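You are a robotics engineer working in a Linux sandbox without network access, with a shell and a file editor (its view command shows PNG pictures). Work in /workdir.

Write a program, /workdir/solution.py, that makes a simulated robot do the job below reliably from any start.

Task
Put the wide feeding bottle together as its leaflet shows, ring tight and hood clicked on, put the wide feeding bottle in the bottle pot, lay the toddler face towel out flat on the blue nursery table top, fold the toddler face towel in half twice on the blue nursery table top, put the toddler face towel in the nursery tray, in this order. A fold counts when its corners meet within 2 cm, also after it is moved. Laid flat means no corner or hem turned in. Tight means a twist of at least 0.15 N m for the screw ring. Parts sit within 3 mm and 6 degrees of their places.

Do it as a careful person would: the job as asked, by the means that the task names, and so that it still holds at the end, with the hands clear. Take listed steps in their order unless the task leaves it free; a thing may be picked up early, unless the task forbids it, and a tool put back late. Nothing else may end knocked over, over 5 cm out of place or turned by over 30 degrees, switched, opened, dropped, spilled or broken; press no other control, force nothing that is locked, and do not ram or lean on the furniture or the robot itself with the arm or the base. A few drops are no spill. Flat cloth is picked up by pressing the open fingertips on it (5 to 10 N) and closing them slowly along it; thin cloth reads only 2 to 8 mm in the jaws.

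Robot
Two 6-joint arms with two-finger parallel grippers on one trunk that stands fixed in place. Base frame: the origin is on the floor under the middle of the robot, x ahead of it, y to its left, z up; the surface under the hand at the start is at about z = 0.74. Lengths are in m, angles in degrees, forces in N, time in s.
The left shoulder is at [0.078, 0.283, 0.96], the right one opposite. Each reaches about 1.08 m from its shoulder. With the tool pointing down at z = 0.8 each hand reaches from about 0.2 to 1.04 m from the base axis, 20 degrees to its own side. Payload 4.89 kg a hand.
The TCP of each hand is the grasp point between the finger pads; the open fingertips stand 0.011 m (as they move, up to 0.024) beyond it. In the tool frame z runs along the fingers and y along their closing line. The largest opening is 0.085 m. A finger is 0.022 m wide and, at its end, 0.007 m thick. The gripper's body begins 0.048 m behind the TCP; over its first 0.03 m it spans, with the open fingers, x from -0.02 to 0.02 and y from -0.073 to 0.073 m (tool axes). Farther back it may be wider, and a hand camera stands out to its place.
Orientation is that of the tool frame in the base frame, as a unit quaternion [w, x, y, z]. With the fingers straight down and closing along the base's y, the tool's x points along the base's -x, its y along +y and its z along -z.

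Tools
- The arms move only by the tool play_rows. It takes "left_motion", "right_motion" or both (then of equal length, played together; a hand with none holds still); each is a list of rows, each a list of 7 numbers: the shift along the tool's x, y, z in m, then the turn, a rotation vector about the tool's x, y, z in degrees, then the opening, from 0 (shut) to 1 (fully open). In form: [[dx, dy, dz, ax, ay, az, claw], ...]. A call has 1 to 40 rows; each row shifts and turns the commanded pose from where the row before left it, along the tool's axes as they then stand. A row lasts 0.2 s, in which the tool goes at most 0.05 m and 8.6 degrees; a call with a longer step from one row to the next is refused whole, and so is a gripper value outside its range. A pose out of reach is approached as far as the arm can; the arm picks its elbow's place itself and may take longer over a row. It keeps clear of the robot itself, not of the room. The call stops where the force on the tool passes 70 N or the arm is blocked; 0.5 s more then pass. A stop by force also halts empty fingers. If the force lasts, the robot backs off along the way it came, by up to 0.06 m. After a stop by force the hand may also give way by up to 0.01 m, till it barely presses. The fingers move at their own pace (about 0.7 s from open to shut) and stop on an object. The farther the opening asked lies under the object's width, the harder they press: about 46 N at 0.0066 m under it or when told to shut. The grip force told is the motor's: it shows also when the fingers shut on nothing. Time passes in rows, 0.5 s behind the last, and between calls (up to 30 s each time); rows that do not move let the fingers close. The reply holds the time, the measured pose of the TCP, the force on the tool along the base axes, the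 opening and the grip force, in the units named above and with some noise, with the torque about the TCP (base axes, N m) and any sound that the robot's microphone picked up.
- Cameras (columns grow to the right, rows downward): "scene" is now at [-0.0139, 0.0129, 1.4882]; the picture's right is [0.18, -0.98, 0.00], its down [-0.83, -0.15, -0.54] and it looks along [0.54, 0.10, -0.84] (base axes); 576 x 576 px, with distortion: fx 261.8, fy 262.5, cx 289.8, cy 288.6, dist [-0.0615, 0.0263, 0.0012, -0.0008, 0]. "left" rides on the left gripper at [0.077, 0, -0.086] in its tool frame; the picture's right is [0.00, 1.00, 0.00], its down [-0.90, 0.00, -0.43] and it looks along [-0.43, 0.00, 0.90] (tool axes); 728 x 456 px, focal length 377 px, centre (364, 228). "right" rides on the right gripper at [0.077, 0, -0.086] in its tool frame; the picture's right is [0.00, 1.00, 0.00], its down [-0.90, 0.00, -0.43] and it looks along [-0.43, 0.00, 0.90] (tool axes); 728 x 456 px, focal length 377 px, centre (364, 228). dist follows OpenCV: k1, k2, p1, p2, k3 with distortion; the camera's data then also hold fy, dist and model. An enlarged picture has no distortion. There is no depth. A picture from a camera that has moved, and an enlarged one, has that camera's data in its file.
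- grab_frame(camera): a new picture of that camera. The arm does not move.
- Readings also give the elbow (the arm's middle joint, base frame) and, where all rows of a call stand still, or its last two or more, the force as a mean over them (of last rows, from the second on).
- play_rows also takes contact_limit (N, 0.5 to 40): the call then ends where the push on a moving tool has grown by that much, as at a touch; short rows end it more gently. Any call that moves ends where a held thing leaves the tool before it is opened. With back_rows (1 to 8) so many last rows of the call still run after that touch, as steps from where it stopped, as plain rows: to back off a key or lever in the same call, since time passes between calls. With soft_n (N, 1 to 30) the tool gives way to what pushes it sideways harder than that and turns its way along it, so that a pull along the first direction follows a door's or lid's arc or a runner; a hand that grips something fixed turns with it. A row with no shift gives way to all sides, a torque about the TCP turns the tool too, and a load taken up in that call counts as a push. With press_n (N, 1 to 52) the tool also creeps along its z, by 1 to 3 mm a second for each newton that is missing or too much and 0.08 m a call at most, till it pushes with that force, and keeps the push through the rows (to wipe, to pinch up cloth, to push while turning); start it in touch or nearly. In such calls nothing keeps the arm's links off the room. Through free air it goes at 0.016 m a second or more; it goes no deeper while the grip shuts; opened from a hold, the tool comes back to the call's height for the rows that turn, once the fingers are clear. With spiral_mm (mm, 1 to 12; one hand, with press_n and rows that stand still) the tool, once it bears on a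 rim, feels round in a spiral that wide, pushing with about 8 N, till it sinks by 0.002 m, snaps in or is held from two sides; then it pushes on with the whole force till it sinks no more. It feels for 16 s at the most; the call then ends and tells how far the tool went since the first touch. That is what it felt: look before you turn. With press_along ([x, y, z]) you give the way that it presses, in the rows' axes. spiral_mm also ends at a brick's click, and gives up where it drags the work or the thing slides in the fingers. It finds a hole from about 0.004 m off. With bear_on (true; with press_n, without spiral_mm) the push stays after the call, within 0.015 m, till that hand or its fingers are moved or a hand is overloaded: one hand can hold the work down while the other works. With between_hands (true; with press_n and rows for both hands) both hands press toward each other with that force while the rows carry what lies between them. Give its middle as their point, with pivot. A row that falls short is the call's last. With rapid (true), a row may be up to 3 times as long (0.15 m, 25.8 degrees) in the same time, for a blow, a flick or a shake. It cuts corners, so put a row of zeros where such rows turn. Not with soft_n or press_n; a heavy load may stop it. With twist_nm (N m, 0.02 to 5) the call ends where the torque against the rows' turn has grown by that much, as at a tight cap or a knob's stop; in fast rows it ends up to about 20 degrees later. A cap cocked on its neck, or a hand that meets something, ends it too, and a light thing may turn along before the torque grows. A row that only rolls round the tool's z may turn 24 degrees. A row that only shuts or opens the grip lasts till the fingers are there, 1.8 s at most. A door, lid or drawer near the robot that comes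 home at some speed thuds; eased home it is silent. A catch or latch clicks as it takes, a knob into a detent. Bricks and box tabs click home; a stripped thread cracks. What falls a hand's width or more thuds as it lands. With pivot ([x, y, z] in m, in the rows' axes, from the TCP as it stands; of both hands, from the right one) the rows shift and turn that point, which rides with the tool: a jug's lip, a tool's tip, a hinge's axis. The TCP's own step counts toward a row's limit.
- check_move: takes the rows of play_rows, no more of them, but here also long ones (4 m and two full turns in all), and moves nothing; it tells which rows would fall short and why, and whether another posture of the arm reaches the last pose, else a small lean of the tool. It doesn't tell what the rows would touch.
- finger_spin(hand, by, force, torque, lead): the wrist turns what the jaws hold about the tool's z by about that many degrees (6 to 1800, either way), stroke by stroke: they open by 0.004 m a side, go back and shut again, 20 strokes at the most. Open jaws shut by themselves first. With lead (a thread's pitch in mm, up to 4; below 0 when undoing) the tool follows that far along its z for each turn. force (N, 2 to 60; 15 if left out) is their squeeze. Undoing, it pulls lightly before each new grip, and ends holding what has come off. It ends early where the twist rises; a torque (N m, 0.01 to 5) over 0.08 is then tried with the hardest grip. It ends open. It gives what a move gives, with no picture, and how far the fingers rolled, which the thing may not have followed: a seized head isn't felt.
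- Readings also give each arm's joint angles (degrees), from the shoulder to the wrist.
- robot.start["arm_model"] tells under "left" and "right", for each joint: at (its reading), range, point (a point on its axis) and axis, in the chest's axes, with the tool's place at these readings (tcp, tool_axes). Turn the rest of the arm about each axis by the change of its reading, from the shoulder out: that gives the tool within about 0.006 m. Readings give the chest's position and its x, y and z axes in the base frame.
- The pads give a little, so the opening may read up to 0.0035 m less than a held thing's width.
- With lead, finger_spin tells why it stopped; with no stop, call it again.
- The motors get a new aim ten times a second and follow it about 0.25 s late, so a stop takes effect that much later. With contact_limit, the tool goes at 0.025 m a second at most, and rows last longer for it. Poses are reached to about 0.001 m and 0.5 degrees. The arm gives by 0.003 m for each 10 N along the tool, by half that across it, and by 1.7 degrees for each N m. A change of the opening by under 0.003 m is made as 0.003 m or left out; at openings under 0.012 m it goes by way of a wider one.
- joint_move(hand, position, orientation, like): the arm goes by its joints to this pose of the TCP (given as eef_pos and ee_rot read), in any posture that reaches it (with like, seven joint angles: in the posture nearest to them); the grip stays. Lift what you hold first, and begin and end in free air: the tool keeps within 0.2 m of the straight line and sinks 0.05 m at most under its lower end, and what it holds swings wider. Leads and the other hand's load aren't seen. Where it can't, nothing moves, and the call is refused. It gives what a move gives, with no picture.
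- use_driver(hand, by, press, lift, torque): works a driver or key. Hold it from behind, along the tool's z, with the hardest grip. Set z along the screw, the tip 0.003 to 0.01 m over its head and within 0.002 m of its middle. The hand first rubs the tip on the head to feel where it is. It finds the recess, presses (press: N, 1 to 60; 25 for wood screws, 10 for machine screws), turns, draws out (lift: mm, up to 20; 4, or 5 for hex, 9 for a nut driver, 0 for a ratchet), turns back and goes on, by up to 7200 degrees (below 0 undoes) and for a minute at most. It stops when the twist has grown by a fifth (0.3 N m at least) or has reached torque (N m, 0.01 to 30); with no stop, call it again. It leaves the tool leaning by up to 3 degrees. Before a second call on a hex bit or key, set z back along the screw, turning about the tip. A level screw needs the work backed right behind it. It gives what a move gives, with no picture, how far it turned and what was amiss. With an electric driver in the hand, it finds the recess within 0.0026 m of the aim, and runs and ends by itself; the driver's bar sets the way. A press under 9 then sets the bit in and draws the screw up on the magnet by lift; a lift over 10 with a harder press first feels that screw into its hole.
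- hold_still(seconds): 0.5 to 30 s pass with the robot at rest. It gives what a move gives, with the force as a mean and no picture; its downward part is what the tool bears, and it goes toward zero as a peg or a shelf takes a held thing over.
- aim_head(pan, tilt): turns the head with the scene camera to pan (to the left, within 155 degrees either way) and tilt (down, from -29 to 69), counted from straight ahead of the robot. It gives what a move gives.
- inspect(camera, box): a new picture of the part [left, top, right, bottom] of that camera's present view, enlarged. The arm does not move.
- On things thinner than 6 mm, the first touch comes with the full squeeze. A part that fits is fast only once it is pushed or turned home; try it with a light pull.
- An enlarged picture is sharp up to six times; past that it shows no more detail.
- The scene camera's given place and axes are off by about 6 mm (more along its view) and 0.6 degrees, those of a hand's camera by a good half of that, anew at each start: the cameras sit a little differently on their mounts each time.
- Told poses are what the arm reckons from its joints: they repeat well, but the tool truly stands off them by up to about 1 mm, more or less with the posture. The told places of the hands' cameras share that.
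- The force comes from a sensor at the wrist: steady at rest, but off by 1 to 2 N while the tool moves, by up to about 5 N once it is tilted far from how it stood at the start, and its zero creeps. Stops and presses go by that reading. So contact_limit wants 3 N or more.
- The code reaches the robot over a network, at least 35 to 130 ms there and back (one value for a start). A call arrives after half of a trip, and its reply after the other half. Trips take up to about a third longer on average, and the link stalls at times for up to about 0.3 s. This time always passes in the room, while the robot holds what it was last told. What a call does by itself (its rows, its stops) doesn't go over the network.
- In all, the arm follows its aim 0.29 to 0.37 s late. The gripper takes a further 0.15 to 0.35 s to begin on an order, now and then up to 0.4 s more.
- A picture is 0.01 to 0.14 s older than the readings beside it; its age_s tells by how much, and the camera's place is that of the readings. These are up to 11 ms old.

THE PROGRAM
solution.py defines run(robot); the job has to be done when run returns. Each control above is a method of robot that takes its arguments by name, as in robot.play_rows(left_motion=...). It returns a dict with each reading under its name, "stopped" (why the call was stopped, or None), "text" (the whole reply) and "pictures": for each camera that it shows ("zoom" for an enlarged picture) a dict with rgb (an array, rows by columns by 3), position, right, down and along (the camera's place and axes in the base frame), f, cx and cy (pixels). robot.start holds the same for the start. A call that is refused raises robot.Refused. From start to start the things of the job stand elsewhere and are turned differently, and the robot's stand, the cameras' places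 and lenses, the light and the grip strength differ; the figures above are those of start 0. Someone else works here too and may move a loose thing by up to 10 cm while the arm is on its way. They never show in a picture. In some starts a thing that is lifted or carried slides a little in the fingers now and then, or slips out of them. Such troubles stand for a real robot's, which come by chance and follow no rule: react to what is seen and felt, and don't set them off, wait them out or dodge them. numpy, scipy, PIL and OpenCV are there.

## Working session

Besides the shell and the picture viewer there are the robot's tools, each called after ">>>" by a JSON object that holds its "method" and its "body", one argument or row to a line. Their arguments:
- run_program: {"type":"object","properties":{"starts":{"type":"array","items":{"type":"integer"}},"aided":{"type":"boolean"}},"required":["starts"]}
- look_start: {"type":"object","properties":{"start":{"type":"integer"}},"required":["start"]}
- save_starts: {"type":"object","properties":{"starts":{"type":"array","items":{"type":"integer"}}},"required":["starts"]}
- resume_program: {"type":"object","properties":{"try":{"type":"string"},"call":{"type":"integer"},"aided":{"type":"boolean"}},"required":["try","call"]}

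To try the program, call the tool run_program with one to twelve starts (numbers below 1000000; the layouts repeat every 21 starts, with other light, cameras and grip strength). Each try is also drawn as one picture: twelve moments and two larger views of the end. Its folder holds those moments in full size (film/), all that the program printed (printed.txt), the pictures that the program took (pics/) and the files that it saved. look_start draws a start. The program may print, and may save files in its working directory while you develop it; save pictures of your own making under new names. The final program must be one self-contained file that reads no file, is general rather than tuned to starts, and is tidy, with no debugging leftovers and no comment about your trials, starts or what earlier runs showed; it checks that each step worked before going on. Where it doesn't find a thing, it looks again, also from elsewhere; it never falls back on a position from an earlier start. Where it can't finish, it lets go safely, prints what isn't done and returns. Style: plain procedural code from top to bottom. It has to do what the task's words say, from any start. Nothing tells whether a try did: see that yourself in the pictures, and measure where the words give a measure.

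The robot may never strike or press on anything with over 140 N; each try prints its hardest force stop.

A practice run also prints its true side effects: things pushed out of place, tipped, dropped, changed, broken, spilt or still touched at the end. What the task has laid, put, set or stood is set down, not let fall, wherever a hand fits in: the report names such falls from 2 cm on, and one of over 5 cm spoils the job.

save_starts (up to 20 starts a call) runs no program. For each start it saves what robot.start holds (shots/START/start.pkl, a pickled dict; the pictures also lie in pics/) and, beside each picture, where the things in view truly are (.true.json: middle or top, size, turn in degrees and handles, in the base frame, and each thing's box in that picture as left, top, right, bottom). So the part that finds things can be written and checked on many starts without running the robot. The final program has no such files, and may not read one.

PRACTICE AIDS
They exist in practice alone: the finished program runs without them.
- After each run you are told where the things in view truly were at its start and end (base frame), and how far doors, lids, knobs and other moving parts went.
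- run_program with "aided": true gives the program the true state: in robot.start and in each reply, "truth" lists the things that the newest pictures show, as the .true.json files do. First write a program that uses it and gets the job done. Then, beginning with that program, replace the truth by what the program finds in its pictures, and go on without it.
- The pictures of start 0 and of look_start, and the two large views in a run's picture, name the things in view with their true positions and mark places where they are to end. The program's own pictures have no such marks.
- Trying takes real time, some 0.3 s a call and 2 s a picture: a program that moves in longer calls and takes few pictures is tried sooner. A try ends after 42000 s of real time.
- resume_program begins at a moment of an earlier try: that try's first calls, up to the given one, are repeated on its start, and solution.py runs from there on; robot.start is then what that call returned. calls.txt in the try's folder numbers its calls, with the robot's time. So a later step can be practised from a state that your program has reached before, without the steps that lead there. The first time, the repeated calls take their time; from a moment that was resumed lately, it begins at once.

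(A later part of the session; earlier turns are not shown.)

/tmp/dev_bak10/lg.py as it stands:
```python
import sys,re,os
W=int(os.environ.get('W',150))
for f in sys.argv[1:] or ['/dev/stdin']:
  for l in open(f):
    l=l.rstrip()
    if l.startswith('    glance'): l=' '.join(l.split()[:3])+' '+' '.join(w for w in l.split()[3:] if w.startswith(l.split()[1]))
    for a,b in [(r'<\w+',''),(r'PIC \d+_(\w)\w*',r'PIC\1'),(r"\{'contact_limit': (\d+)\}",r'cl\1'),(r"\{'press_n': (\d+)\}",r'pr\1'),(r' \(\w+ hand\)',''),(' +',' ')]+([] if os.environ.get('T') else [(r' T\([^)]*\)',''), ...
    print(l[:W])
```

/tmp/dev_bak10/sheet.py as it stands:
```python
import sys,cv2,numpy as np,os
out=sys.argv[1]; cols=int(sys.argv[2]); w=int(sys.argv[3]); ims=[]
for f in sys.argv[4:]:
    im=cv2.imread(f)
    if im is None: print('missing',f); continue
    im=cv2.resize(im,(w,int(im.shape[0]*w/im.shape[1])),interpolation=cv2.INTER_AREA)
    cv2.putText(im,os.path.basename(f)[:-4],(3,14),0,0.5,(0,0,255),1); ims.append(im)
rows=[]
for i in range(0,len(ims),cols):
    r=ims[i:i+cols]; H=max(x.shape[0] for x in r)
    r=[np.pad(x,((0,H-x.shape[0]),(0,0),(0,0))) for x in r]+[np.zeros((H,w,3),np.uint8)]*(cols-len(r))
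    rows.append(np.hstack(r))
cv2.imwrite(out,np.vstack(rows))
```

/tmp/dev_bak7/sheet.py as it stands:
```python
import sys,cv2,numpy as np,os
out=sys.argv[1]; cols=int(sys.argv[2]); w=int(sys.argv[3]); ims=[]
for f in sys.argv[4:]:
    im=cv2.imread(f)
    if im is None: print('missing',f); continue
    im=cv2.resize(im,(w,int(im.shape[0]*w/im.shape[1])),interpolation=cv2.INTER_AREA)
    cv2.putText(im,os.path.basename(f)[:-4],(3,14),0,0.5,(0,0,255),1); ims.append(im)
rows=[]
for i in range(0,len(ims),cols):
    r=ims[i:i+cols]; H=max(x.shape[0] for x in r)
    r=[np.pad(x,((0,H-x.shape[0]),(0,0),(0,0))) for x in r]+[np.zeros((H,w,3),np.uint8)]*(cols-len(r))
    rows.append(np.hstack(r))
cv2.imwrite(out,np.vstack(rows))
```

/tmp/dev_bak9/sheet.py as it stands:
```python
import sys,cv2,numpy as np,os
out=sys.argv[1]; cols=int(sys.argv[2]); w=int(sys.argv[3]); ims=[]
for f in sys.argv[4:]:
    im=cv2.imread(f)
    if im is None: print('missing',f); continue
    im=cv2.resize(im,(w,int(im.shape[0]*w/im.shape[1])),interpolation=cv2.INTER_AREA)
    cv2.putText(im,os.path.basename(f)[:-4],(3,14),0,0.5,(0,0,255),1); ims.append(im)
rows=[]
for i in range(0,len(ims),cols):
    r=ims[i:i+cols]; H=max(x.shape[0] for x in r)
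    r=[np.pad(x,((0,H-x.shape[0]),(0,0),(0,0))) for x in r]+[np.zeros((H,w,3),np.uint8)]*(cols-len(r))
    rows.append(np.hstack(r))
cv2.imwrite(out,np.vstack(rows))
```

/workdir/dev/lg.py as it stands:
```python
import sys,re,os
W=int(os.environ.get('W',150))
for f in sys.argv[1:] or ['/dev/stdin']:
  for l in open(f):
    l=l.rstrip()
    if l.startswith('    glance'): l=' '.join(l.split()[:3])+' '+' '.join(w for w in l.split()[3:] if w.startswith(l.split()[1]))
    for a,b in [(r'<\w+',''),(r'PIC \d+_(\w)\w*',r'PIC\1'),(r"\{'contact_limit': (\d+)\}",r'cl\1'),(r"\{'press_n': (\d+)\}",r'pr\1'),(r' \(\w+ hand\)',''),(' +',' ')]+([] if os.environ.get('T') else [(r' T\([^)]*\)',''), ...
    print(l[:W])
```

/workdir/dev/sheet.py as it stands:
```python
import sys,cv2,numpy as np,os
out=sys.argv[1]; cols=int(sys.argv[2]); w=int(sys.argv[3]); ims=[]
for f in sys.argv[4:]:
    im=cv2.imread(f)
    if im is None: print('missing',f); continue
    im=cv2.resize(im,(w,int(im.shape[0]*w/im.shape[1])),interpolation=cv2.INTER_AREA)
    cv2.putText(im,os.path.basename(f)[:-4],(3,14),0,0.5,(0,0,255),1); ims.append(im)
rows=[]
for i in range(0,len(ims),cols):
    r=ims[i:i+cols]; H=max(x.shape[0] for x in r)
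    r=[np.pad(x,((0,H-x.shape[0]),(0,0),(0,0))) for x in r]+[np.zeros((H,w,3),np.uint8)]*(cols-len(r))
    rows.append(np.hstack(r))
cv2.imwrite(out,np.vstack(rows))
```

```bash
cd /workdir; cat dev/dbg.py dev/x6.py dev/x5.py dev/b.sh; cat dev/fl.py dev/tl.sh; (time python3 dev/mock.py 3) 2>&1 | tail -20
```

```text
# ================= development harness =================
import pickle as _pk, time as _tm, sys as _sys, traceback as _tb
from PIL import Image as _Im
_T0=_tm.time(); CAP=5400
def log(*a):
    with open('log.txt','a') as f: f.write(' '.join(str(x) for x in a)+'\n')
def _where():
    f=_sys._getframe(2); out=[]
    while f:
        n=f.f_code.co_name
        if n not in ('go','play','run','call','_run','hand_picture','<module>','assemble_bottle','wrapped') and f.f_code.co_filename==_where.__code__.co_filename: out.append(f'{n}:{f.f_lineno}' if len(out)<1 else n)
        f=f.f_back
    return '<'.join(out[:3])
def _r(v,k=1000): return ','.join(f'{x*k:.1f}'.rstrip('0').rstrip('.') for x in np.ravel(v))
_SHORT={'wide feeding bottle':'bottle','grip sleeve':'sleeve','air vent':'vent','amber teat':'teat','screw ring':'ring','teat hood':'hood','bottle pot':'pot'}
TRUTH={}
class _Spy:
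    def __init__(s,robot): s.r=robot; s.start=robot.start; s.Refused=robot.Refused; s.n=0; s.old={}
    def __getattr__(s,name):
        def call(**k):
            if _tm.time()-_T0>CAP: raise RuntimeError('wall cap')
            w=_where(); r=getattr(s.r,name)(**k); s.n+=1
            if r.get('pictures') and name in ('grab_frame','inspect'):
                p=next(iter(r['pictures'].values())); f=f"{s.n:03d}_{k['camera'][0]}_"+'_'.join(x.split(':')[0] for x in w.split('<')[1:])
                _Im.fromarray(p['rgb']).save(f+'.jpg',quality=92); _pk.dump((p,r.get('truth'),{'AIM':dict(AIM),'PLACE':dict(PLACE),'offset':SCENE.get('offset'),'edge':SCENE.get('edge'),'shift':{h:SCENE.get(h) for h in HANDS},'R':{a:b for a,b in READING.items() if a!='pictures'}}),open(f+'.pkl','wb'))
                new=[]
                for t in r.get('truth') or []:
                    if 'centre' in t: TRUTH[t['name']]=t
                    if t['name'] in _SHORT and 'centre' in t:
                        v=np.r_[t['centre'],t['tilt']/1000]; o=s.old.get(t['name'])
                        if o is None or np.abs(v-o).max()>0.0011: new.append(f"{_SHORT[t['name']]}({_r(v)})"); s.old[t['name']]=v
                    if 'own_corners' in t:
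                        v=np.array(t['own_corners']); o=s.old.get('towel')
                        if o is None or np.abs(v-o).max()>0.0011: new.append('towel '+' '.join(f'({_r(c)})' for c in v)+f" open {t['lies_open']}"); s.old['towel']=v
                log(f'#{s.n} PIC {f}',*new)
            elif 'time' in r:
                hs=[h for h in HANDS if k.get(h+'_motion')] or list(HANDS); o={a:b for a,b in k.items() if 'motion' not in a and a!='rapid'}
                ex=[l[:70] for l in r['text'].split('\n') if l.startswith('heard')]
                st=(r['stopped'] or '').split(';')[0].replace('stopped in ','').replace('the force on the tool changed by as much as was asked','touch')
                log(f"#{s.n} {r['time']:.0f}s {w}",*[f"{h[0].upper()}({_r(r[h+'_eef_pos'])}) o{r[h+'_opening']*1000:.1f} F({_r(r[h+'_contact_force'],1)})"+(f" T({_r(r[h+'_wrist_torque'],100)})" if o else '') for h in hs],o or '',st,*ex)
            return r
        return call
def _trace(name,fmt):
    inner=globals()[name]
    def wrapped(*a,**k):
        r=inner(*a,**k); t=fmt(r,*a,**k)
        if t: log('   ',name,t)
        return r
    globals()[name]=wrapped
_trace('find_near',lambda r,v,n,xy,*a,**k: f'{n} {r[0]:.2f} d({_r(r[1]-xy)})' if _sys._getframe(2).f_code.co_name!='glance' else '')
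_trace('glance',lambda r,ro,h,w: f'{w} {r} '+' '.join(f'{n}({_r(p[:2].round(3))})' for n,p in PLACE.items() if n in ROUND))
_trace('survey',lambda r,ro: ' '.join(f'{n}({_r(p[:2].round(3))})' for n,p in PLACE.items()))
_trace('look_at_towel',lambda r,*a: f'area {r[1]:.4f} '+' '.join(f"({_r(c['tip'].round(3))}|{c['angle']:.0f})" for c in corners_of(r[0])))
_trace('corner_below',lambda r,ro,h,e,*a: 'none' if not r else f"d({_r(r['tip']-e)}) {r['angle']:.0f}")
_trace('outermost',lambda r,c,w: f"({_r(r)}) way({_r(w,100)})")
_trace('lowest_tip',lambda r,*a: 'none' if r is None else f"({_r(r.round(3))})")
_trace('resting_corner',lambda r,ro,h,w,i: 'none' if r is None else f"{h[0]} ({_r(r.round(3))}) front {1000*(r-tcp(h)[:2])@w:.0f} side {1000*(r-tcp(h)[:2])@-heading(AIM[h][3]):.0f}")
_trace('layer_ends',lambda r,ro,h,p,w,n: f'{h[0]} at({_r(p.round(3))}) top({_r(r[0].round(3))}) reach({_r(r[1].round(3))})')
_trace('draw_taut',lambda r,*a: f'{r:.3f}')
_trace('change_hands',lambda r,ro,h,t,l: f'length {l:.3f}')
_trace('towel_place',lambda r: f'at ({_r(r[0].round(3))}) yaw {r[1]} run {r[2]*1000:.0f}' if _sys._getframe(2).f_code.co_name=='draw_out' else '')
_trace('box_of',lambda r,o: f"{_r(np.linalg.norm(r[[2,1]]-r[0],axis=1))} fill {cv2.contourArea(o.astype(np.float32))/np.linalg.norm(r[[2,1]]-r[0],axis=1).prod():.2f}")
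for _n in('fold_lengthwise','fold_across','put_in_tray','way_aside','take_diagonal','pinch_corners'): _trace(_n,lambda r,*a: f'=> {bool(r)}')
def shot(robot,hands=(),box=[190,150,450,410]):
    robot.inspect(camera='scene',box=box)
    for h in hands: hand_view(robot,h)
def _stages():
    global pinch,let_go,draw_taut,has_cloth
    p0,l0,d0=pinch,let_go,draw_taut
    def pinch(robot,grips,*a,**k):
        r=p0(robot,grips,*a,**k)
        if _sys._getframe(1).f_code.co_name not in('pinch_middle',): shot(robot)
        return r
    def let_go(robot,hands,*a,**k):
        if _sys._getframe(1).f_code.co_name in('fold_lengthwise','lay_folded','fold_across'): shot(robot)
        return l0(robot,hands,*a,**k)
    global take_lowest_tip
    t0=take_lowest_tip
    def take_lowest_tip(robot,h,t,m):
        r=t0(robot,h,t,m)
        if not r: shot(robot,box=[170,0,430,260])
        return r
    def draw_taut(robot,*a):
        r=d0(robot,*a)
        if _sys._getframe(1).f_code.co_name=='lay_flat': shot(robot,box=[150,40,450,340])
        return r
_run=run
def run(robot):
    try: (globals().get('experiment') or _run)(_Spy(robot))
    except Exception: log(_tb.format_exc()); print(_tb.format_exc()[-300:])
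    log('END wall',round(_tm.time()-_T0))
def clear_parts(robot):
    tray=PLACE['tray'][:2]
    names={v:k for k,v in _SHORT.items()}
    for i,n in enumerate(['sleeve','vent','teat','ring','hood']):
        fast=dict(step=0.045 if n=='teat' else 0.13,turn=20)
        t=TRUTH.get(names[n]); c=np.array(t['centre'][:2]) if t else PLACE[n][:2]
        h='right' if reach('right',c)<0.86 else 'left'
        park(robot,[o for o in HANDS if o!=h]); z=TABLE+PARTS[n]['hold']; yaw=grip_yaws(h,n)[0]
        d=np.array([SCENE['edge'][0]+0.17+0.065*i,tray[1]-0.21 if h=='right' else PLACE['basket'][1]+0.22])
        go(robot,h,to(c,0.91,yaw,PARTS[n]['wide'],**fast),to(),to(z=z,step=0.05),to(),to(gap=0),to(z=0.92,step=0.6*fast['step']),to(d,0.92,0,**fast),to(),to(z=z+0.004,step=0.06),to(),to(gap=0.08),to(z=0.91,step=0.08),rapid=True)
        MOUNTED.append(n); PLACE.pop(n,None)
    try:
        h=close_on(robot,'bottle',False)[0]
        if h=='left':
            set_down(robot,h); close_on(robot,'bottle',False)
        ROUND['bottle']+=[(0.159,0.0125)]
        return put_in_pot(robot)
    except GiveUp as e:
        log('GIVEUP',e); MOUNTED.append('bottle'); PLACE.pop('bottle',None)
CYCLES=2; CAP=4800
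def experiment(robot):
    _stages()
    begin(robot)
    clear_parts(robot); log('CLEARED')
    try:
        for cycle in range(CYCLES):
            tips=spread_towel(robot,cycle>0); log('FLAT')
            if fold_lengthwise(robot,tips) and fold_across(robot) and put_in_tray(robot): log('TOWEL DONE')
            if _tm.time()-_T0>CAP-1800: break
    except GiveUp as e:
        log('GIVEUP',e); print('GIVEUP',e); let_go_safely(robot)
    park(robot); shot(robot)
def experiment(robot):
    _stages()
    begin(robot); way=None
    try:
        assemble_bottle(robot); way=put_in_pot(robot); log('BOTTLE DONE')
    except GiveUp as e:
        log('GIVEUP',e); print('GIVEUP',e); let_go_safely(robot)
    try:
        do_towel(robot); log('TOWEL DONE')
    except GiveUp as e:
        log('GIVEUP',e); print('GIVEUP',e); let_go_safely(robot)
    if way: return_pot(robot,way)
    park(robot); shot(robot)
#!/bin/bash
cd /workdir; dev/mk.sh dev/s1_head.py dev/s2_vision.py dev/s3_move.py dev/s4_bottle.py dev/s5a_cloth.py dev/s5b_towel.py dev/s5c_fold.py dev/s9_run.py "$@"
"""fold log: only the lines that tell about folds; corner offsets in the towel's frame"""
import sys,re,subprocess,numpy as np,os
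for d in sys.argv[1:]:
    out=subprocess.run(['python3','/workdir/dev/lg.py',d+'/log.txt'],capture_output=True,text=True,env=dict(os.environ,W='400')).stdout.split('\n')
    for l in out:
        if re.search(r'hover|park|survey|look_at_towel area',l) or re.fullmatch(r'#\d+ PIC\w',l): continue
        l=re.sub(r' (bottle|sleeve|vent|teat|ring|hood|pot)\([^)]*\)','',l)
        m=re.search(r'towel ((\([^)]*\) ){4})',l)
        if m:
            c=np.array([[float(v) for v in q.split(',')] for q in re.findall(r'\(([^)]*)\)',m.group(1))])
            dd=np.linalg.norm(c[:,None,:2]-c[:,:2],axis=-1)
            if dd.max()<70: l+=f' SPREAD {dd.max():.0f}'
        print(l[:170])
#!/bin/bash
# brief towel log
for d in "$@"; do echo "=== $d"; W=${W:-165} python3 /workdir/dev/lg.py $d/log.txt | sed -E 's/ (bottle|sleeve|vent|teat|ring|hood|pot)\([^)]*\)//g' | sed -n '/CLEARED\|BOTTLE DONE/,/Traceback/p' | grep -v -E "^#[0-9]+ PIC.$|survey|hover|park|pinch:|look:|PIC[lr] |change_hands:|take_diagonal:|box_of|let_go:|draw_taut:|lay_flat:|towel_place|pinch_middle:" | awk '/lowest_tip \(/{l=$0;next} /take_lowest_tip:/{if(l!=""){print $1,$2,"tip",$4,$5; l=""}; next} {print}'; done
3 done 163 calls 385 s []

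real	0m9.545s
user	0m9.258s
sys	0m0.519s
```

```bash
cd /workdir
dev/b.sh dev/dbg.py dev/x6.py; tail -30 /tmp/mock/3/log.txt | cut -c1-200
```

```text
#239 PIC 239_s_look_at_towel_folded_box
    survey leaflet(709,-40) tray(553,-246) basket(553,348) pot(350,-272)
#240 PIC 240_s_look_at_towel_folded_box
    look_at_towel area 0.0211 (353,-113|90) (483,-114|90) (483,47|92) (354,49|89)
    box_of 130,163 fill 1.00
#241 359s hover:1135<grip_folded<put_in_tray R(418.1,31.5,940) o85.0 F(0,0,0)  
#242 360s hover:1138<grip_folded<put_in_tray R(418.1,31.5,830) o85.0 F(0,0,0)  
#243 363s pinch:1145<pinch<grip_folded R(418.1,31.5,780) o85.0 F(0,0,0)  
#244 364s pinch:1149<pinch<grip_folded R(418.1,31.5,766) o85.0 F(0,0,7) T(0,0,0) {'press_n': 7} 
#245 367s pinch:1154<pinch<grip_folded R(418.1,-8,766) o9.0 F(0,0,7) T(0,0,0) {'press_n': 7} 
#246 368s pinch:1155<pinch<grip_folded R(418.1,-8,778) o9.0 F(0,0,0)  
#247 PIC 247_s_pinch_grip_folded
#248 377s lay_folded:1536<put_in_tray<experiment R(552.7,-235.6,803.6) o9.0 F(0,0,0)  
#249 378s lay_folded:1536<put_in_tray<experiment R(552.1,-211,790) o9.0 F(0,0,0)  
#250 PIC 250_s_let_go_lay_folded
#251 381s let_go:1162<let_go<lay_folded R(551.5,-189.9,925) o40.0 F(0,0,0)  
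#252 382s park:377<survey<look_at_towel R(450,-520,1060) o40.0 F(0,0,0)  
#253 PIC 253_s_look_at_towel_folded_box
    survey leaflet(709,-40) tray(553,-246) basket(553,348) pot(350,-272)
#254 PIC 254_s_look_at_towel_folded_box
    look_at_towel area 0.0208 (485,-320|92) (614,-320|92) (613,-160|90) (486,-161|89)
    box_of 130,162 fill 0.99
#255 384s travel:386<put_in_tray<experiment R(514.9,-322,925) o40.0 F(0,0,0)  
#256 PIC 256_r_layer_ends_put_in_tray
    layer_ends r at(485,-322) top(7,-3) reach(4,-6)
    put_in_tray => True
TOWEL DONE
#257 385s park:377<experiment R(450,-520,1060) o40.0 F(0,0,0)  
#258 PIC 258_s_experiment
END wall 9
```

>>> {"method": "run_program", "body": {
  "starts": [1,2,5,10,16],
  "aided": true
}}

```text
start 1: the program ran to its end; ended at 442 s after 243 calls; force stops 0; side effects: face towel is still touched; picture: runs/027_start1/film.png
truly, at the start (base frame, m): wide feeding bottle middle [0.489, 0.093, 0.792], turned 76.0 degrees; grip sleeve middle [0.626, 0.142, 0.756], turned -25.0 degrees; air vent middle [0.569, 0.227, 0.75], turned -62.0 degrees; amber teat middle [0.733, 0.19, 0.76], turned -52.0 degrees; screw ring middle [0.614, -0.062, 0.751], turned -107.0 degrees; teat hood middle [0.722, 0.048, 0.766], turned 111.0 degrees; bottle pot top [0.479, -0.108, 0.744], turned -80.0 degrees; toddler face towel middle [0.628, 0.425, 0.766], its own corners [[0.71, 0.454, 0.776], [0.72, 0.382, 0.749], [0.7, 0.405, 0.76], [0.561, 0.525, 0.747]], 26% lying open; blue nursery table top top [0.755, 0.1, 0.74], turned -90.0 degrees; nursery tray top [0.69, -0.267, 0.744], turned -79.0 degrees; bottle pot middle [0.479, -0.108, 0.77], turned -80.0 degrees; small towel basket middle [0.653, 0.452, 0.762],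 turned -91.0 degrees; nursery tray middle [0.69, -0.267, 0.757], turned -79.0 degrees
truly, at the end (base frame, m): wide feeding bottle middle [0.428, -0.25, 0.796], turned 76.0 degrees; grip sleeve middle [0.561, -0.485, 0.756], turned 79.0 degrees; air vent middle [0.624, -0.481, 0.75], turned -17.0 degrees; amber teat middle [0.69, 0.661, 0.76], turned -47.0 degrees; screw ring middle [0.754, -0.487, 0.751], turned -105.0 degrees; teat hood middle [0.823, -0.482, 0.766], turned 111.0 degrees; toddler face towel middle [0.591, 0.095, 1.091], its own corners [[0.64, 0.154, 0.948], [0.591, 0.285, 1.168], [0.673, 0.037, 1.012], [0.59, -0.097, 1.156]], 31% lying open; blue nursery table top top [0.755, 0.1, 0.74], turned -90.0 degrees; nursery tray top [0.69, -0.267, 0.744], turned -79.0 degrees
6, in play
    READING.update(robot.play_rows(**rows, **options))
                   ~~~~~~~~~~~~~~~^^^^^^^^^^^^^^^^^^^
  File "solution.py", line 1635, in call
    if _tm.time()-_T0>CAP: raise RuntimeError('wall cap')
                           ^^^^^^^^^^^^^^^^^^^^^^^^^^^^^^
RuntimeError: wall cap

start 2: the program ran to its end; ended at 398 s after 206 calls; force stops 0; side effects: face towel is still touched; picture: runs/027_start2/film.png
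truly, at the start (base frame, m): wide feeding bottle middle [0.646, 0.046, 0.792], turned -44.0 degrees; grip sleeve middle [0.506, 0.075, 0.756], turned -85.0 degrees; air vent middle [0.402, 0.088, 0.75], turned 92.0 degrees; amber teat middle [0.693, 0.165, 0.76], turned 177.0 degrees; screw ring middle [0.544, -0.103, 0.751], turned -147.0 degrees; teat hood middle [0.642, -0.125, 0.766], turned -94.0 degrees; toddler face towel middle [0.579, 0.373, 0.765], its own corners [[0.657, 0.414, 0.788], [0.653, 0.334, 0.76], [0.655, 0.362, 0.758], [0.515, 0.474, 0.748]], 28% lying open; blue nursery table top top [0.705, 0.05, 0.74], turned -90.0 degrees; nursery tray top [0.712, -0.334, 0.744], turned -96.0 degrees; nursery tray middle [0.712, -0.334, 0.757], turned -96.0 degrees; bottle pot middle [0.499, -0.339, 0.77], turned -77.0 degrees; small towel basket middle [0.562, 0.406, 0.762], turned -119.0 degrees
truly, at the end (base frame, m): wide feeding bottle middle [0.497, -0.339, 0.796], turned -44.0 degrees; grip sleeve middle [0.512, -0.544, 0.756], turned -83.0 degrees; air vent middle [0.578, -0.544, 0.75], turned 92.0 degrees; amber teat middle [0.641, 0.619, 0.76], turned 176.0 degrees; screw ring middle [0.71, -0.543, 0.751], turned -104.0 degrees; teat hood middle [0.773, -0.541, 0.766], turned -95.0 degrees; toddler face towel middle [0.582, -0.014, 0.761], its own corners [[0.489, -0.062, 0.743], [0.6, -0.192, 0.813], [0.508, 0.051, 0.753], [0.608, 0.182, 0.751]], 39% lying open; blue nursery table top top [0.705, 0.05, 0.74], turned -90.0 degrees; nursery tray top [0.712, -0.334, 0.744], turned -96.0 degrees; bottle pot middle [0.499, -0.339, 0.77], turned -77.0 degrees; nursery tray middle [0.712, -0.334, 0.757], turned -96.0 degrees; bottle leaflet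 middle [0.881, 0.145, 0.873], turned -99.0 degrees; small towel basket middle [0.562, 0.406, 0.762], turned -119.0 degrees
6, in play
    READING.update(robot.play_rows(**rows, **options))
                   ~~~~~~~~~~~~~~~^^^^^^^^^^^^^^^^^^^
  File "solution.py", line 1635, in call
    if _tm.time()-_T0>CAP: raise RuntimeError('wall cap')
                           ^^^^^^^^^^^^^^^^^^^^^^^^^^^^^^
RuntimeError: wall cap

start 5: the program ran to its end; ended at 431 s after 251 calls; force stops 0; side effects: face towel is still touched; picture: runs/027_start5/film.png
truly, at the start (base frame, m): wide feeding bottle middle [0.658, -0.07, 0.792], turned 60.0 degrees; grip sleeve middle [0.765, 0.011, 0.756], turned 133.0 degrees; air vent middle [0.563, -0.094, 0.75], turned 3.0 degrees; amber teat middle [0.581, 0.085, 0.76], turned 42.0 degrees; screw ring middle [0.49, 0.04, 0.751], turned -124.0 degrees; teat hood middle [0.654, 0.238, 0.766], turned -56.0 degrees; toddler face towel middle [0.636, 0.378, 0.77], its own corners [[0.713, 0.405, 0.776], [0.72, 0.333, 0.753], [0.709, 0.355, 0.758], [0.577, 0.473, 0.757]], 23% lying open; blue nursery table top top [0.755, 0.05, 0.74], turned -90.0 degrees; nursery tray top [0.642, -0.265, 0.744], turned -89.0 degrees; nursery tray middle [0.642, -0.265, 0.757], turned -89.0 degrees; bottle pot middle [0.461, -0.298, 0.77], turned -68.0 degrees; small towel basket middle [0.69, 0.411, 0.762], turned -89.0 degrees; bottle leaflet middle [0.959, -0.014, 0.873], turned -79.0 degrees
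truly, at the end (base frame, m): wide feeding bottle middle [0.462, -0.298, 0.796], turned 59.0 degrees; grip sleeve middle [0.576, -0.471, 0.756], turned -138.0 degrees; air vent middle [0.643, -0.469, 0.75], turned 34.0 degrees; amber teat middle [0.707, -0.473, 0.76], turned 43.0 degrees; screw ring middle [0.771, -0.471, 0.751], turned -124.0 degrees; bottle pot top [0.461, -0.298, 0.744], turned -68.0 degrees; toddler face towel middle [0.527, -0.019, 0.761], its own corners [[0.534, -0.053, 0.815], [0.48, -0.011, 0.784], [0.469, -0.101, 0.743], [0.481, -0.111, 0.751]], 27% lying open; blue nursery table top top [0.755, 0.05, 0.74], turned -90.0 degrees; nursery tray top [0.642, -0.265, 0.744], turned -89.0 degrees; nursery tray middle [0.642, -0.265, 0.757], turned -89.0 degrees; bottle pot middle [0.461, -0.298, 0.77], turned -68.0 degrees; bottle leaflet middle [0.959, -0.014, 0.873], turned -79.0 degrees
 hand_picture
    picture = robot.grab_frame(camera=hand)['pictures'][hand]
              ~~~~~~~~~~~~~~~~^^^^^^^^^^^^^
  File "solution.py", line 1635, in call
    if _tm.time()-_T0>CAP: raise RuntimeError('wall cap')
                           ^^^^^^^^^^^^^^^^^^^^^^^^^^^^^^
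RuntimeError: wall cap

start 10: the program ran to its end; ended at 327 s after 178 calls; force stops 1, the hardest at 70 N; side effects: none; picture: runs/027_start10/film.png
truly, at the start (base frame, m): wide feeding bottle middle [0.656, -0.112, 0.792], turned -36.0 degrees; grip sleeve middle [0.52, 0.034, 0.756], turned 27.0 degrees; air vent middle [0.719, 0.075, 0.75], turned -171.0 degrees; amber teat middle [0.747, -0.076, 0.76], turned -148.0 degrees; screw ring middle [0.605, 0.132, 0.751], turned -178.0 degrees; teat hood middle [0.625, 0.048, 0.766], turned -12.0 degrees; bottle pot top [0.45, -0.262, 0.744], turned -92.0 degrees; toddler face towel middle [0.633, 0.335, 0.775], its own corners [[0.704, 0.365, 0.781], [0.727, 0.289, 0.747], [0.701, 0.313, 0.764], [0.578, 0.425, 0.769]], 23% lying open; blue nursery table top top [0.755, 0.0, 0.74], turned -90.0 degrees; nursery tray top [0.647, -0.371, 0.744], turned -85.0 degrees; bottle pot middle [0.45, -0.262, 0.77], turned -92.0 degrees; nursery tray middle [0.647, -0.371, 0.757], turned -85.0 degrees; small towel basket middle [0.693, 0.383, 0.762], turned -91.0 degrees
truly, at the end (base frame, m): wide feeding bottle middle [0.432, -0.333, 0.796], turned -36.0 degrees; grip sleeve middle [0.572, -0.581, 0.756], turned 30.0 degrees; air vent middle [0.639, -0.582, 0.75], turned -169.0 degrees; amber teat middle [0.702, -0.577, 0.76], turned -26.0 degrees; screw ring middle [0.762, -0.504, 0.751], turned -63.0 degrees; teat hood middle [0.841, -0.583, 0.766], turned -11.0 degrees; toddler face towel middle [0.634, -0.32, 0.759], its own corners [[0.617, -0.415, 0.748], [0.584, -0.404, 0.747], [0.6, -0.426, 0.756], [0.608, -0.403, 0.767]], 27% lying open; blue nursery table top top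 [0.755, 0.0, 0.74], turned -90.0 degrees; nursery tray top [0.621, -0.318, 0.744], turned -75.0 degrees; bottle pot middle [0.431, -0.328, 0.77], turned -86.0 degrees; nursery tray middle [0.621, -0.318, 0.757], turned -75.0 degrees; small towel basket middle [0.693, 0.383, 0.762], turned -91.0 degrees

start 16: the program ran to its end; ended at 397 s after 233 calls; force stops 0; side effects: face towel is still touched; picture: runs/027_start16/film.png
truly, at the start (base frame, m): wide feeding bottle middle [0.572, -0.169, 0.792], turned -120.0 degrees; grip sleeve middle [0.628, 0.018, 0.756], turned 166.0 degrees; air vent middle [0.518, -0.004, 0.75], turned -128.0 degrees; amber teat middle [0.48, -0.068, 0.76], turned -95.0 degrees; screw ring middle [0.336, 0.026, 0.751], turned 101.0 degrees; teat hood middle [0.603, -0.081, 0.766], turned 14.0 degrees; bottle pot top [0.375, -0.236, 0.744], turned -88.0 degrees; toddler face towel middle [0.529, 0.322, 0.765], its own corners [[0.611, 0.354, 0.776], [0.62, 0.283, 0.748], [0.603, 0.306, 0.759], [0.466, 0.42, 0.747]], 28% lying open; blue nursery table top top [0.655, 0.0, 0.74], turned -90.0 degrees; nursery tray top [0.645, -0.37, 0.744], turned -119.0 degrees; nursery tray middle [0.645, -0.37, 0.757], turned -119.0 degrees; small towel basket middle [0.546, 0.326, 0.762], turned -107.0 degrees; bottle leaflet middle [0.825, 0.048, 0.873], turned -92.0 degrees; bottle pot middle [0.375, -0.236, 0.77], turned -88.0 degrees
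truly, at the end (base frame, m): wide feeding bottle middle [0.325, -0.368, 0.796], turned -120.0 degrees; grip sleeve middle [0.457, -0.581, 0.756], turned 149.0 degrees; air vent middle [0.522, -0.581, 0.75], turned -126.0 degrees; amber teat middle [0.588, -0.583, 0.76], turned -97.0 degrees; screw ring middle [0.652, -0.581, 0.751], turned 103.0 degrees; teat hood middle [0.72, -0.585, 0.766], turned 89.0 degrees; toddler face towel middle [0.594, -0.058, 1.38], its own corners [[0.566, -0.062, 1.318], [0.571, -0.07, 1.318], [0.58, -0.062, 1.289], [0.536, -0.116, 1.291]], 12% lying open; blue nursery table top top [0.655, 0.0, 0.74], turned -90.0 degrees; nursery tray top [0.645, -0.37, 0.744], turned -119.0 degrees
 hand_picture
    picture = robot.grab_frame(camera=hand)['pictures'][hand]
              ~~~~~~~~~~~~~~~~^^^^^^^^^^^^^
  File "solution.py", line 1635, in call
    if _tm.time()-_T0>CAP: raise RuntimeError('wall cap')
                           ^^^^^^^^^^^^^^^^^^^^^^^^^^^^^^
RuntimeError: wall cap
```

```bash
cd /workdir; ls runs | tail -8; for s in 1 2 5 10 16; do echo "== $s"; grep -n -E "FLAT|=> |DONE|CLEARED|layer_ends|GIVEUP|END" runs/027_start$s/log.txt | cut -c1-110; done
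```

```text
026_start20
026_start7
026_start9
027_start1
027_start10
027_start16
027_start2
027_start5
== 1
30:    way_aside => True
34:CLEARED
80:    take_diagonal => True
98:    pinch_corners => True
112:FLAT
141:#107 PIC 107_l_layer_ends_fold_lengthwise towel (480,-88,743) (479,-99,758) (482,236,758) (480,247,743) op
142:    layer_ends l at(479,248) top(-3,-11) reach(-1,0)
143:#108 PIC 108_r_layer_ends_fold_lengthwise
144:    layer_ends r at(479,-88) top(3,10) reach(1,11)
145:    fold_lengthwise => True
175:#129 PIC 129_l_layer_ends_fold_across towel (479,-90,743) (475,-101,748) (477,-109,754) (475,-97,762) open
176:    layer_ends l at(478,-104) top(-7,3) reach(4,1)
177:    fold_across => True
204:#150 PIC 150_r_layer_ends_put_in_tray
205:    layer_ends r at(629,-372) top(-20,-10) reach(-4,-10)
206:    put_in_tray => True
207:TOWEL DONE
253:    take_diagonal => True
271:    pinch_corners => True
323:    take_diagonal => True
330:    tips=spread_towel(robot,cycle>0); log('FLAT')
351:END wall 4862
== 2
30:    way_aside => False
32:CLEARED
78:    take_diagonal => True
96:    pinch_corners => True
117:    take_diagonal => True
130:    pinch_corners => False
136:    pinch_corners => False
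151:    take_diagonal => True
164:    pinch_corners => False
170:    pinch_corners => False
185:    take_diagonal => True
202:    pinch_corners => True
223:    take_diagonal => True
236:    pinch_corners => False
242:    pinch_corners => False
257:    take_diagonal => True
270:    pinch_corners => False
276:    tips=spread_towel(robot,cycle>0); log('FLAT')
303:END wall 4829
== 5
30:    way_aside => False
32:CLEARED
95:    take_diagonal => True
113:    pinch_corners => True
127:FLAT
155:#118 PIC 118_l_layer_ends_fold_lengthwise towel (477,-93,743) (477,-103,758) (468,232,759) (486,245,744) o
156:    layer_ends l at(481,245) top(16,-14) reach(15,1)
157:#119 PIC 119_r_layer_ends_fold_lengthwise
158:    layer_ends r at(476,-91) top(0,9) reach(0,9)
159:    fold_lengthwise => True
189:#140 PIC 140_l_layer_ends_fold_across towel (475,-87,743) (474,-98,748) (476,-110,752) (495,-96,771) open 
190:    layer_ends l at(476,-100) top(-2,-18) reach(8,2)
191:    fold_across => True
217:#160 PIC 160_r_layer_ends_put_in_tray
218:    layer_ends r at(574,-361) top(-24,-23) reach(-7,-7)
219:    put_in_tray => True
220:TOWEL DONE
267:    take_diagonal => True
285:    pinch_corners => True
299:FLAT
322:#237 PIC 237_l_layer_ends_fold_lengthwise towel (548,216,759) (476,231,746) (469,-102,743) (493,-109,777) 
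323:    layer_ends l at(475,230) top(-27,-17) reach(4,3)
324:#238 PIC 238_r_layer_ends_fold_lengthwise
325:    layer_ends r at(471,-105) top(-26,-1) reach(-1,5)
326:    fold_lengthwise => True
352:    if fold_lengthwise(robot,tips) and fold_across(robot) and put_in_tray(robot): log('TOWEL DONE')
376:END wall 4826
== 10
26:    way_aside => True
30:CLEARED
92:    take_diagonal => True
110:    pinch_corners => True
136:    pinch_corners => True
150:FLAT
178:#134 PIC 134_l_layer_ends_fold_lengthwise towel (485,-136,743) (473,-143,744) (456,191,754) (481,203,743) 
179:    layer_ends l at(472,201) top(19,-8) reach(19,2)
180:#135 PIC 135_r_layer_ends_fold_lengthwise
181:    layer_ends r at(484,-134) top(11,8) reach(13,9)
182:    fold_lengthwise => True
212:#156 PIC 156_l_layer_ends_fold_across towel (483,-130,743) (468,-136,743) (477,-159,748) (495,-140,767) op
213:    layer_ends l at(471,-141) top(2,-23) reach(17,3)
214:    fold_across => True
240:#176 PIC 176_r_layer_ends_put_in_tray
241:    layer_ends r at(585,-442) top(-32,-34) reach(-11,-6)
242:    put_in_tray => True
243:TOWEL DONE
246:END wall 3233
== 16
26:    way_aside => True
30:CLEARED
76:    take_diagonal => True
95:    pinch_corners => True
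109:FLAT
139:#105 PIC 105_l_layer_ends_fold_lengthwise towel (375,-189,745) (373,-203,756) (359,131,752) (380,148,743) 
140:    layer_ends l at(376,147) top(15,-18) reach(14,0)
141:#106 PIC 106_r_layer_ends_fold_lengthwise
142:    layer_ends r at(374,-189) top(1,11) reach(2,11)
143:    fold_lengthwise => True
174:#128 PIC 128_l_layer_ends_fold_across towel (373,-183,743) (369,-196,746) (375,-210,750) (395,-203,768) op
175:    layer_ends l at(373,-200) top(6,-23) reach(9,2)
176:    fold_across => True
201:    put_in_tray => False
267:    take_diagonal => False
315:    tips=spread_towel(robot,cycle>0); log('FLAT')
339:END wall 4802
```

```bash
cd /workdir; python3 dev/fl.py runs/027_start1 | sed -n '/^FLAT/,/TOWEL DONE/p' | grep -v "pinch:" | head -70
```

```text
FLAT
 corner_below d(3.1,4.3) 93
 corner_below d(2.9,0.1) 87
 outermost (736.2,243.1) way(-100,-0.4)
 outermost (745.7,-85.4) way(-100,-0.4)
#96 PICs towel (486,-90,743) (706,-85,755) (694,242,757) (481,248,743) open 0.88
#97 201s swing_over:1441 L(526.9,213.6,799.3) o4.3 F-0.1 R(541,-86.4,799.8) o4.3 F0.8
#98 PICl towel (481,-89,743) (543,-103,777) (527,231,777) (481,248,743) open 0.51
 resting_corner l (479,248) front 48 side 35
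 resting_corner r (479,-88) front 62 side -0
#100 202s swing_over:1450 L(526,219.7,799.4) o4.3 F0.4 R(525,-84.6,799.9) o4.3 F0
#101 PICl towel (480,-89,743) (527,-101,778) (527,238,777) (481,248,743) open 0.49
 resting_corner l (479,248) front 47 side 29
 resting_corner r (479,-88) front 46 side 2
#103 204s swing_over:1450 L(526.7,221.8,799.2) o4.3 F-0.1 R(525.1,-84.3,799.8) o4.3 F0.2
#104 206s fold_lengthwise:1494 L(517.9,222,781.6) o4.3 F-0.4 R(517.3,-84.6,781.6) o4.1 F1.7
#105 PICs towel (480,-88,743) (529,-101,761) (528,240,761) (481,248,743) open 0.5
#106 209s let_go:1162 L(498.5,221.5,925.2) o75.7 F-0.2 R(497.6,-85.3,924.3) o75.1 F0.2
#107 PICl towel (480,-88,743) (479,-99,758) (482,236,758) (480,247,743) open 0.51
 layer_ends l at(479,248) top(-3,-11) reach(-1,0)
 layer_ends r at(479,-88) top(3,10) reach(1,11)
 fold_lengthwise => True
 box_of 138.5,343 fill 0.94
 corner_below d(8.7,1.7) 87
 outermost (480.8,246.4) way(-1.3,-100)
 outermost (480.8,246.4) way(-1.3,-100)
#120 PICs towel (480,-85,743) (479,-96,758) (483,222,782) (507,237,745) open 0.47
 outermost (480.8,246.4) way(-1.3,-100)
#121 232s swing_over:1441 L(531.3,-36.6,809.7) o6.7 F-0.8
#122 PICl towel (480,-86,743) (479,-97,758) (464,-42,813) (487,-1,776) open 0.27
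 resting_corner l (479,-102) front 66 side 51
#123 233s swing_over:1450 L(542.2,-50.3,809.8) o6.7 F0.1
#124 PICl towel (479,-90,743) (477,-101,758) (475,-58,815) (496,-17,775) open 0.26
 resting_corner l (478,-104) front 55 side 64
#125 234s swing_over:1450 L(541.6,-53.6,809.7) o6.7 F0.1
#126 235s fold_across:1520 L(541.8,-53.8,791.9) o6.7 F0.4
#127 PICs towel (479,-90,743) (476,-101,755) (476,-69,798) (494,-18,766) open 0.25
#128 238s let_go:1162 L(541.6,-53.8,925.1) o64.7 F-0.2
#129 PICl towel (479,-90,743) (475,-101,748) (477,-109,754) (475,-97,762) open 0.28 SPREAD 19
 layer_ends l at(478,-104) top(-7,3) reach(4,1)
 fold_across => True
 box_of 147.2,179.8 fill 0.92
#141 PICs towel (476,-87,743) (472,-98,748) (473,-107,755) (471,-93,763) open 0.22 SPREAD 20
#142 266s lay_folded:1536 R(692.3,-300.1,835.9) o15.9 F1.3
#143 268s lay_folded:1536 R(679.1,-225.2,789.5) o15.9 F1.2
#144 PICs towel (642,-355,747) (638,-356,753) (649,-365,761) (636,-353,767) open 0.22 SPREAD 18
#145 272s let_go:1162 R(674.8,-204.9,924.4) o40.0 F-0.2
#147 PICs towel (642,-355,747) (638,-356,753) (649,-365,760) (636,-351,767) open 0.27 SPREAD 19
 box_of 154.1,181.1 fill 0.91
#149 277s travel:386 R(658.2,-367.4,924.3) o40.0 F0.8
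 layer_ends r at(629,-372) top(-20,-10) reach(-4,-10)
 put_in_tray => True
TOWEL DONE
```

```bash
cd /workdir; for s in 5 16 10; do echo "=== $s"; python3 dev/fl.py runs/027_start$s | sed -n '/^FLAT/,/put_in_tray =>/p' | grep -E "resting|towel |layer_ends|outermost|=>|swing_over:|stop|force" | cut -c1-150| head -48; done
```

```text
=== 5
 outermost (733,231.8) way(-100,1.6)
 outermost (733.4,-94.6) way(-100,1.6)
#107 PICs towel (478,-93,743) (692,-92,755) (691,230,756) (486,245,744) open 0.88
#108 208s swing_over:1441 L(521.3,217.8,800.2) o4.5 F-0.6 R(523,-93.1,799.3) o3.9 F-0.1
#109 PICl towel (476,-93,743) (524,-109,776) (523,232,777) (484,245,744) open 0.49
 resting_corner l (481,244) front 40 side 27
 resting_corner r (476,-91) front 47 side -2
#111 209s swing_over:1450 L(527.5,217,799.6) o4.5 F-0.8 R(521.5,-89,799.5) o3.9 F-0.3
#112 PICl towel (476,-93,743) (523,-105,776) (529,231,777) (484,245,744) open 0.49
 resting_corner l (481,245) front 47 side 28
 resting_corner r (476,-91) front 45 side 2
#114 211s swing_over:1450 L(527.5,216.9,799.7) o4.5 F-0.7 R(522.7,-88.8,799.4) o3.9 F0
#116 PICs towel (476,-93,744) (525,-105,760) (530,231,762) (486,246,744) open 0.48
#118 PICl towel (477,-93,743) (477,-103,758) (468,232,759) (486,245,744) open 0.51
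 layer_ends l at(481,245) top(16,-14) reach(15,1)
 layer_ends r at(476,-91) top(0,9) reach(0,9)
 fold_lengthwise => True
 outermost (466.5,243.2) way(1.9,-100)
 outermost (466.5,243.2) way(1.9,-100)
#131 PICs towel (475,-86,743) (476,-97,758) (467,209,787) (497,216,755) open 0.46
 outermost (466.5,243.2) way(1.9,-100)
#132 237s swing_over:1441 L(526.5,-40.7,811.3) o6.7 F-0.7
#133 PICl towel (475,-87,743) (476,-97,758) (462,-51,816) (493,-21,787) open 0.27
 resting_corner l (477,-101) front 59 side 51
#134 239s swing_over:1450 L(537.8,-47.4,811.2) o6.7 F-0.4
#135 PICl towel (475,-87,743) (475,-97,757) (474,-57,819) (504,-28,787) open 0.25
 resting_corner l (476,-100) front 51 side 63
#136 240s swing_over:1450 L(537.7,-46.2,811.2) o6.7 F-0.5
#138 PICs towel (475,-87,743) (475,-97,755) (476,-62,802) (504,-27,767) open 0.25
#140 PICl towel (475,-87,743) (474,-98,748) (476,-110,752) (495,-96,771) open 0.26 SPREAD 24
 layer_ends l at(476,-100) top(-2,-18) reach(8,2)
 fold_across => True
#151 PICs towel (477,-90,743) (476,-101,748) (478,-113,752) (496,-99,770) open 0.21 SPREAD 23
#154 PICs towel (583,-338,747) (579,-338,752) (590,-352,758) (593,-338,770) open 0.22 SPREAD 18
 layer_ends r at(574,-361) top(-24,-23) reach(-7,-7)
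 put_in_tray => True
 outermost (730.2,233.7) way(-100,-1.3)
 outermost (728.4,-100.6) way(-100,-1.3)
#229 PICs towel (689,228,758) (480,232,745) (472,-106,743) (686,-98,771) open 0.86
#230 403s swing_over:1441 L(523.1,206.3,801) o6.4 F0 R(513.6,-101.7,800.5) o3.9 F-0.2
#231 PICl towel (525,218,780) (479,232,745) (471,-106,743) (514,-117,793) open 0.5
 resting_corner l (475,230) front 48 side 24
 resting_corner r (471,-105) front 43 side 4
#233 404s swing_over:1450 L(519.8,204.7,800.7) o6.4 F-0.3 R(517.4,-102.3,800.6) o3.9 F-0.3
#235 PICs towel (523,216,764) (477,231,746) (471,-106,743) (513,-117,774) open 0.5
#237 PICl towel (548,216,759) (476,231,746) (469,-102,743) (493,-109,777) open 0.49
 layer_ends l at(475,230) top(-27,-17) reach(4,3)
 layer_ends r at(471,-105) top(-26,-1) reach(-1,5)
=== 16
 outermost (631.9,144.3) way(-100,-0.2)
 outermost (634.9,-188.6) way(-100,-0.2)
#94 PICs towel (375,-189,745) (595,-185,757) (589,144,759) (377,149,743) open 0.89
#95 201s swing_over:1441 L(421.3,118.6,800.8) o5.3 F0.3 R(428.7,-186.2,799.5) o3.9 F0.3
#96 PICl towel (375,-189,745) (430,-200,778) (422,137,781) (377,149,743) open 0.5
 resting_corner l (376,147) front 45 side 29
 resting_corner r (374,-190) front 55 side 3
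#98 203s swing_over:1450 L(422,119.4,800.9) o5.3 F0.2 R(419.6,-186.3,799.6) o3.9 F-0.3
#99 PICl towel (375,-189,745) (421,-200,778) (423,138,781) (377,149,743) open 0.48
 resting_corner l (376,147) front 46 side 28
 resting_corner r (374,-189) front 46 side 2
#101 204s swing_over:1450 L(422,119.4,800.9) o5.3 F0.1 R(419.6,-186.2,799.6) o3.9 F-0.4
#103 PICs towel (375,-189,745) (423,-200,762) (424,138,762) (380,148,743) open 0.49
#105 PICl towel (375,-189,745) (373,-203,756) (359,131,752) (380,148,743) open 0.53
 layer_ends l at(376,147) top(15,-18) reach(14,0)
 layer_ends r at(374,-189) top(1,11) reach(2,11)
 fold_lengthwise => True
 outermost (360.3,141.5) way(1.9,-100)
 outermost (360.3,141.5) way(1.9,-100)
#119 PICs towel (373,-182,745) (371,-196,756) (363,117,783) (396,121,755) open 0.46
 outermost (360.3,141.5) way(1.9,-100)
#120 234s swing_over:1441 L(424,-140.9,813) o6.4 F0.8
#121 PICl towel (373,-183,745) (371,-196,756) (356,-148,817) (392,-113,788) open 0.27
 resting_corner l (373,-201) front 59 side 53
#122 236s swing_over:1450 L(438,-148.1,813.3) o6.4 F1.3
#123 PICl towel (373,-183,745) (371,-196,756) (370,-156,818) (406,-120,788) open 0.25
 resting_corner l (373,-200) front 51 side 66
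#124 237s swing_over:1450 L(437.9,-147.3,813.5) o6.4 F1.3
#126 PICs towel (373,-183,745) (371,-196,755) (374,-160,801) (404,-121,766) open 0.25
#128 PICl towel (373,-183,743) (369,-196,746) (375,-210,750) (395,-203,768) open 0.27 SPREAD 30
 layer_ends l at(373,-200) top(6,-23) reach(9,2)
 fold_across => True
#139 PICs towel (378,-188,743) (376,-201,746) (382,-215,750) (400,-205,769) open 0.21 SPREAD 28
#142 PICs towel (557,-403,747) (554,-406,753) (558,-428,757) (571,-419,770) open 0.22 SPREAD 25
 put_in_tray => False
=== 10
 outermost (729.1,213.2) way(-99.9,-3.6)
 outermost (737.8,-122.2) way(-99.9,-3.6)
#123 PICs towel (489,-134,743) (698,-122,769) (687,208,755) (471,204,743) open 0.87
#124 252s swing_over:1441 L(509.5,182.1,800.8) o4.3 F0.7 R(527.3,-125.9,800.3) o6.5 F0.1
#125 PICl towel (486,-134,743) (530,-141,794) (510,196,778) (471,204,743) open 0.46
 resting_corner l (471,202) front 37 side 21
 resting_corner r (485,-133) front 43 side 6
#127 254s swing_over:1450 L(517.9,177.4,801.2) o4.3 F-0.3 R(531.2,-129.2,800.3) o6.5 F-0.1
#128 PICl towel (485,-135,743) (534,-145,795) (519,191,778) (472,201,743) open 0.46
 resting_corner l (472,201) front 45 side 24
 resting_corner r (484,-134) front 47 side 4
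#130 255s swing_over:1450 L(520.3,175.9,801.2) o4.3 F0.1 R(529.7,-129.3,800.5) o6.5 F-0.3
#132 PICs towel (485,-136,743) (527,-145,777) (522,190,762) (481,203,743) open 0.46
#134 PICl towel (485,-136,743) (473,-143,744) (456,191,754) (481,203,743) open 0.53
 layer_ends l at(472,201) top(19,-8) reach(19,2)
 layer_ends r at(484,-134) top(11,8) reach(13,9)
 fold_lengthwise => True
 outermost (453.9,196.2) way(3.6,-99.9)
 outermost (453.9,196.2) way(3.6,-99.9)
#147 PICs towel (482,-129,743) (471,-136,744) (457,166,792) (493,166,755) open 0.46
 outermost (453.9,196.2) way(3.6,-99.9)
#148 282s swing_over:1441 L(519,-80.6,811.1) o6.5 F0.8
#149 PICl towel (482,-129,743) (471,-136,744) (450,-93,824) (483,-64,786) open 0.27
 resting_corner l (469,-141) front 59 side 52
#150 283s swing_over:1450 L(539,-86.8,809.9) o6.5 F0.6
#151 PICl towel (483,-130,743) (472,-137,744) (472,-100,826) (503,-71,785) open 0.25
 resting_corner l (471,-141) front 52 side 70
#152 285s swing_over:1450 L(538.9,-86.8,810.1) o6.5 F-0.1
#154 PICs towel (483,-130,743) (472,-136,744) (475,-101,809) (503,-72,766) open 0.25
#156 PICl towel (483,-130,743) (468,-136,743) (477,-159,748) (495,-140,767) open 0.27 SPREAD 30
 layer_ends l at(471,-141) top(2,-23) reach(17,3)
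 fold_across => True
#167 PICs towel (491,-137,743) (477,-145,743) (489,-167,747) (504,-144,770) open 0.22 SPREAD 30
#170 PICs towel (617,-415,748) (584,-404,747) (599,-426,757) (608,-403,768) open 0.24 SPREAD 35
 layer_ends r at(585,-442) top(-32,-34) reach(-11,-6)
 put_in_tray => True
```

```bash
cd /workdir; f=""; for s in 1 5 16 10; do d=runs/027_start$s; f="$f $(ls $d/*_s_let_go_fold_lengthwise.jpg | head -1) $(ls $d/*_l_resting_corner_swing_over.jpg | sed -n 2p) $(ls $d/*_l_layer_ends_fold_lengthwise.jpg | head -1) $(ls $d/*_s_look_at_towel_folded_box.jpg | sed -n 2p)"; done; python3 dev/sheet.py /tmp/a.png 4 480 $f
```

```text
(no output)
```

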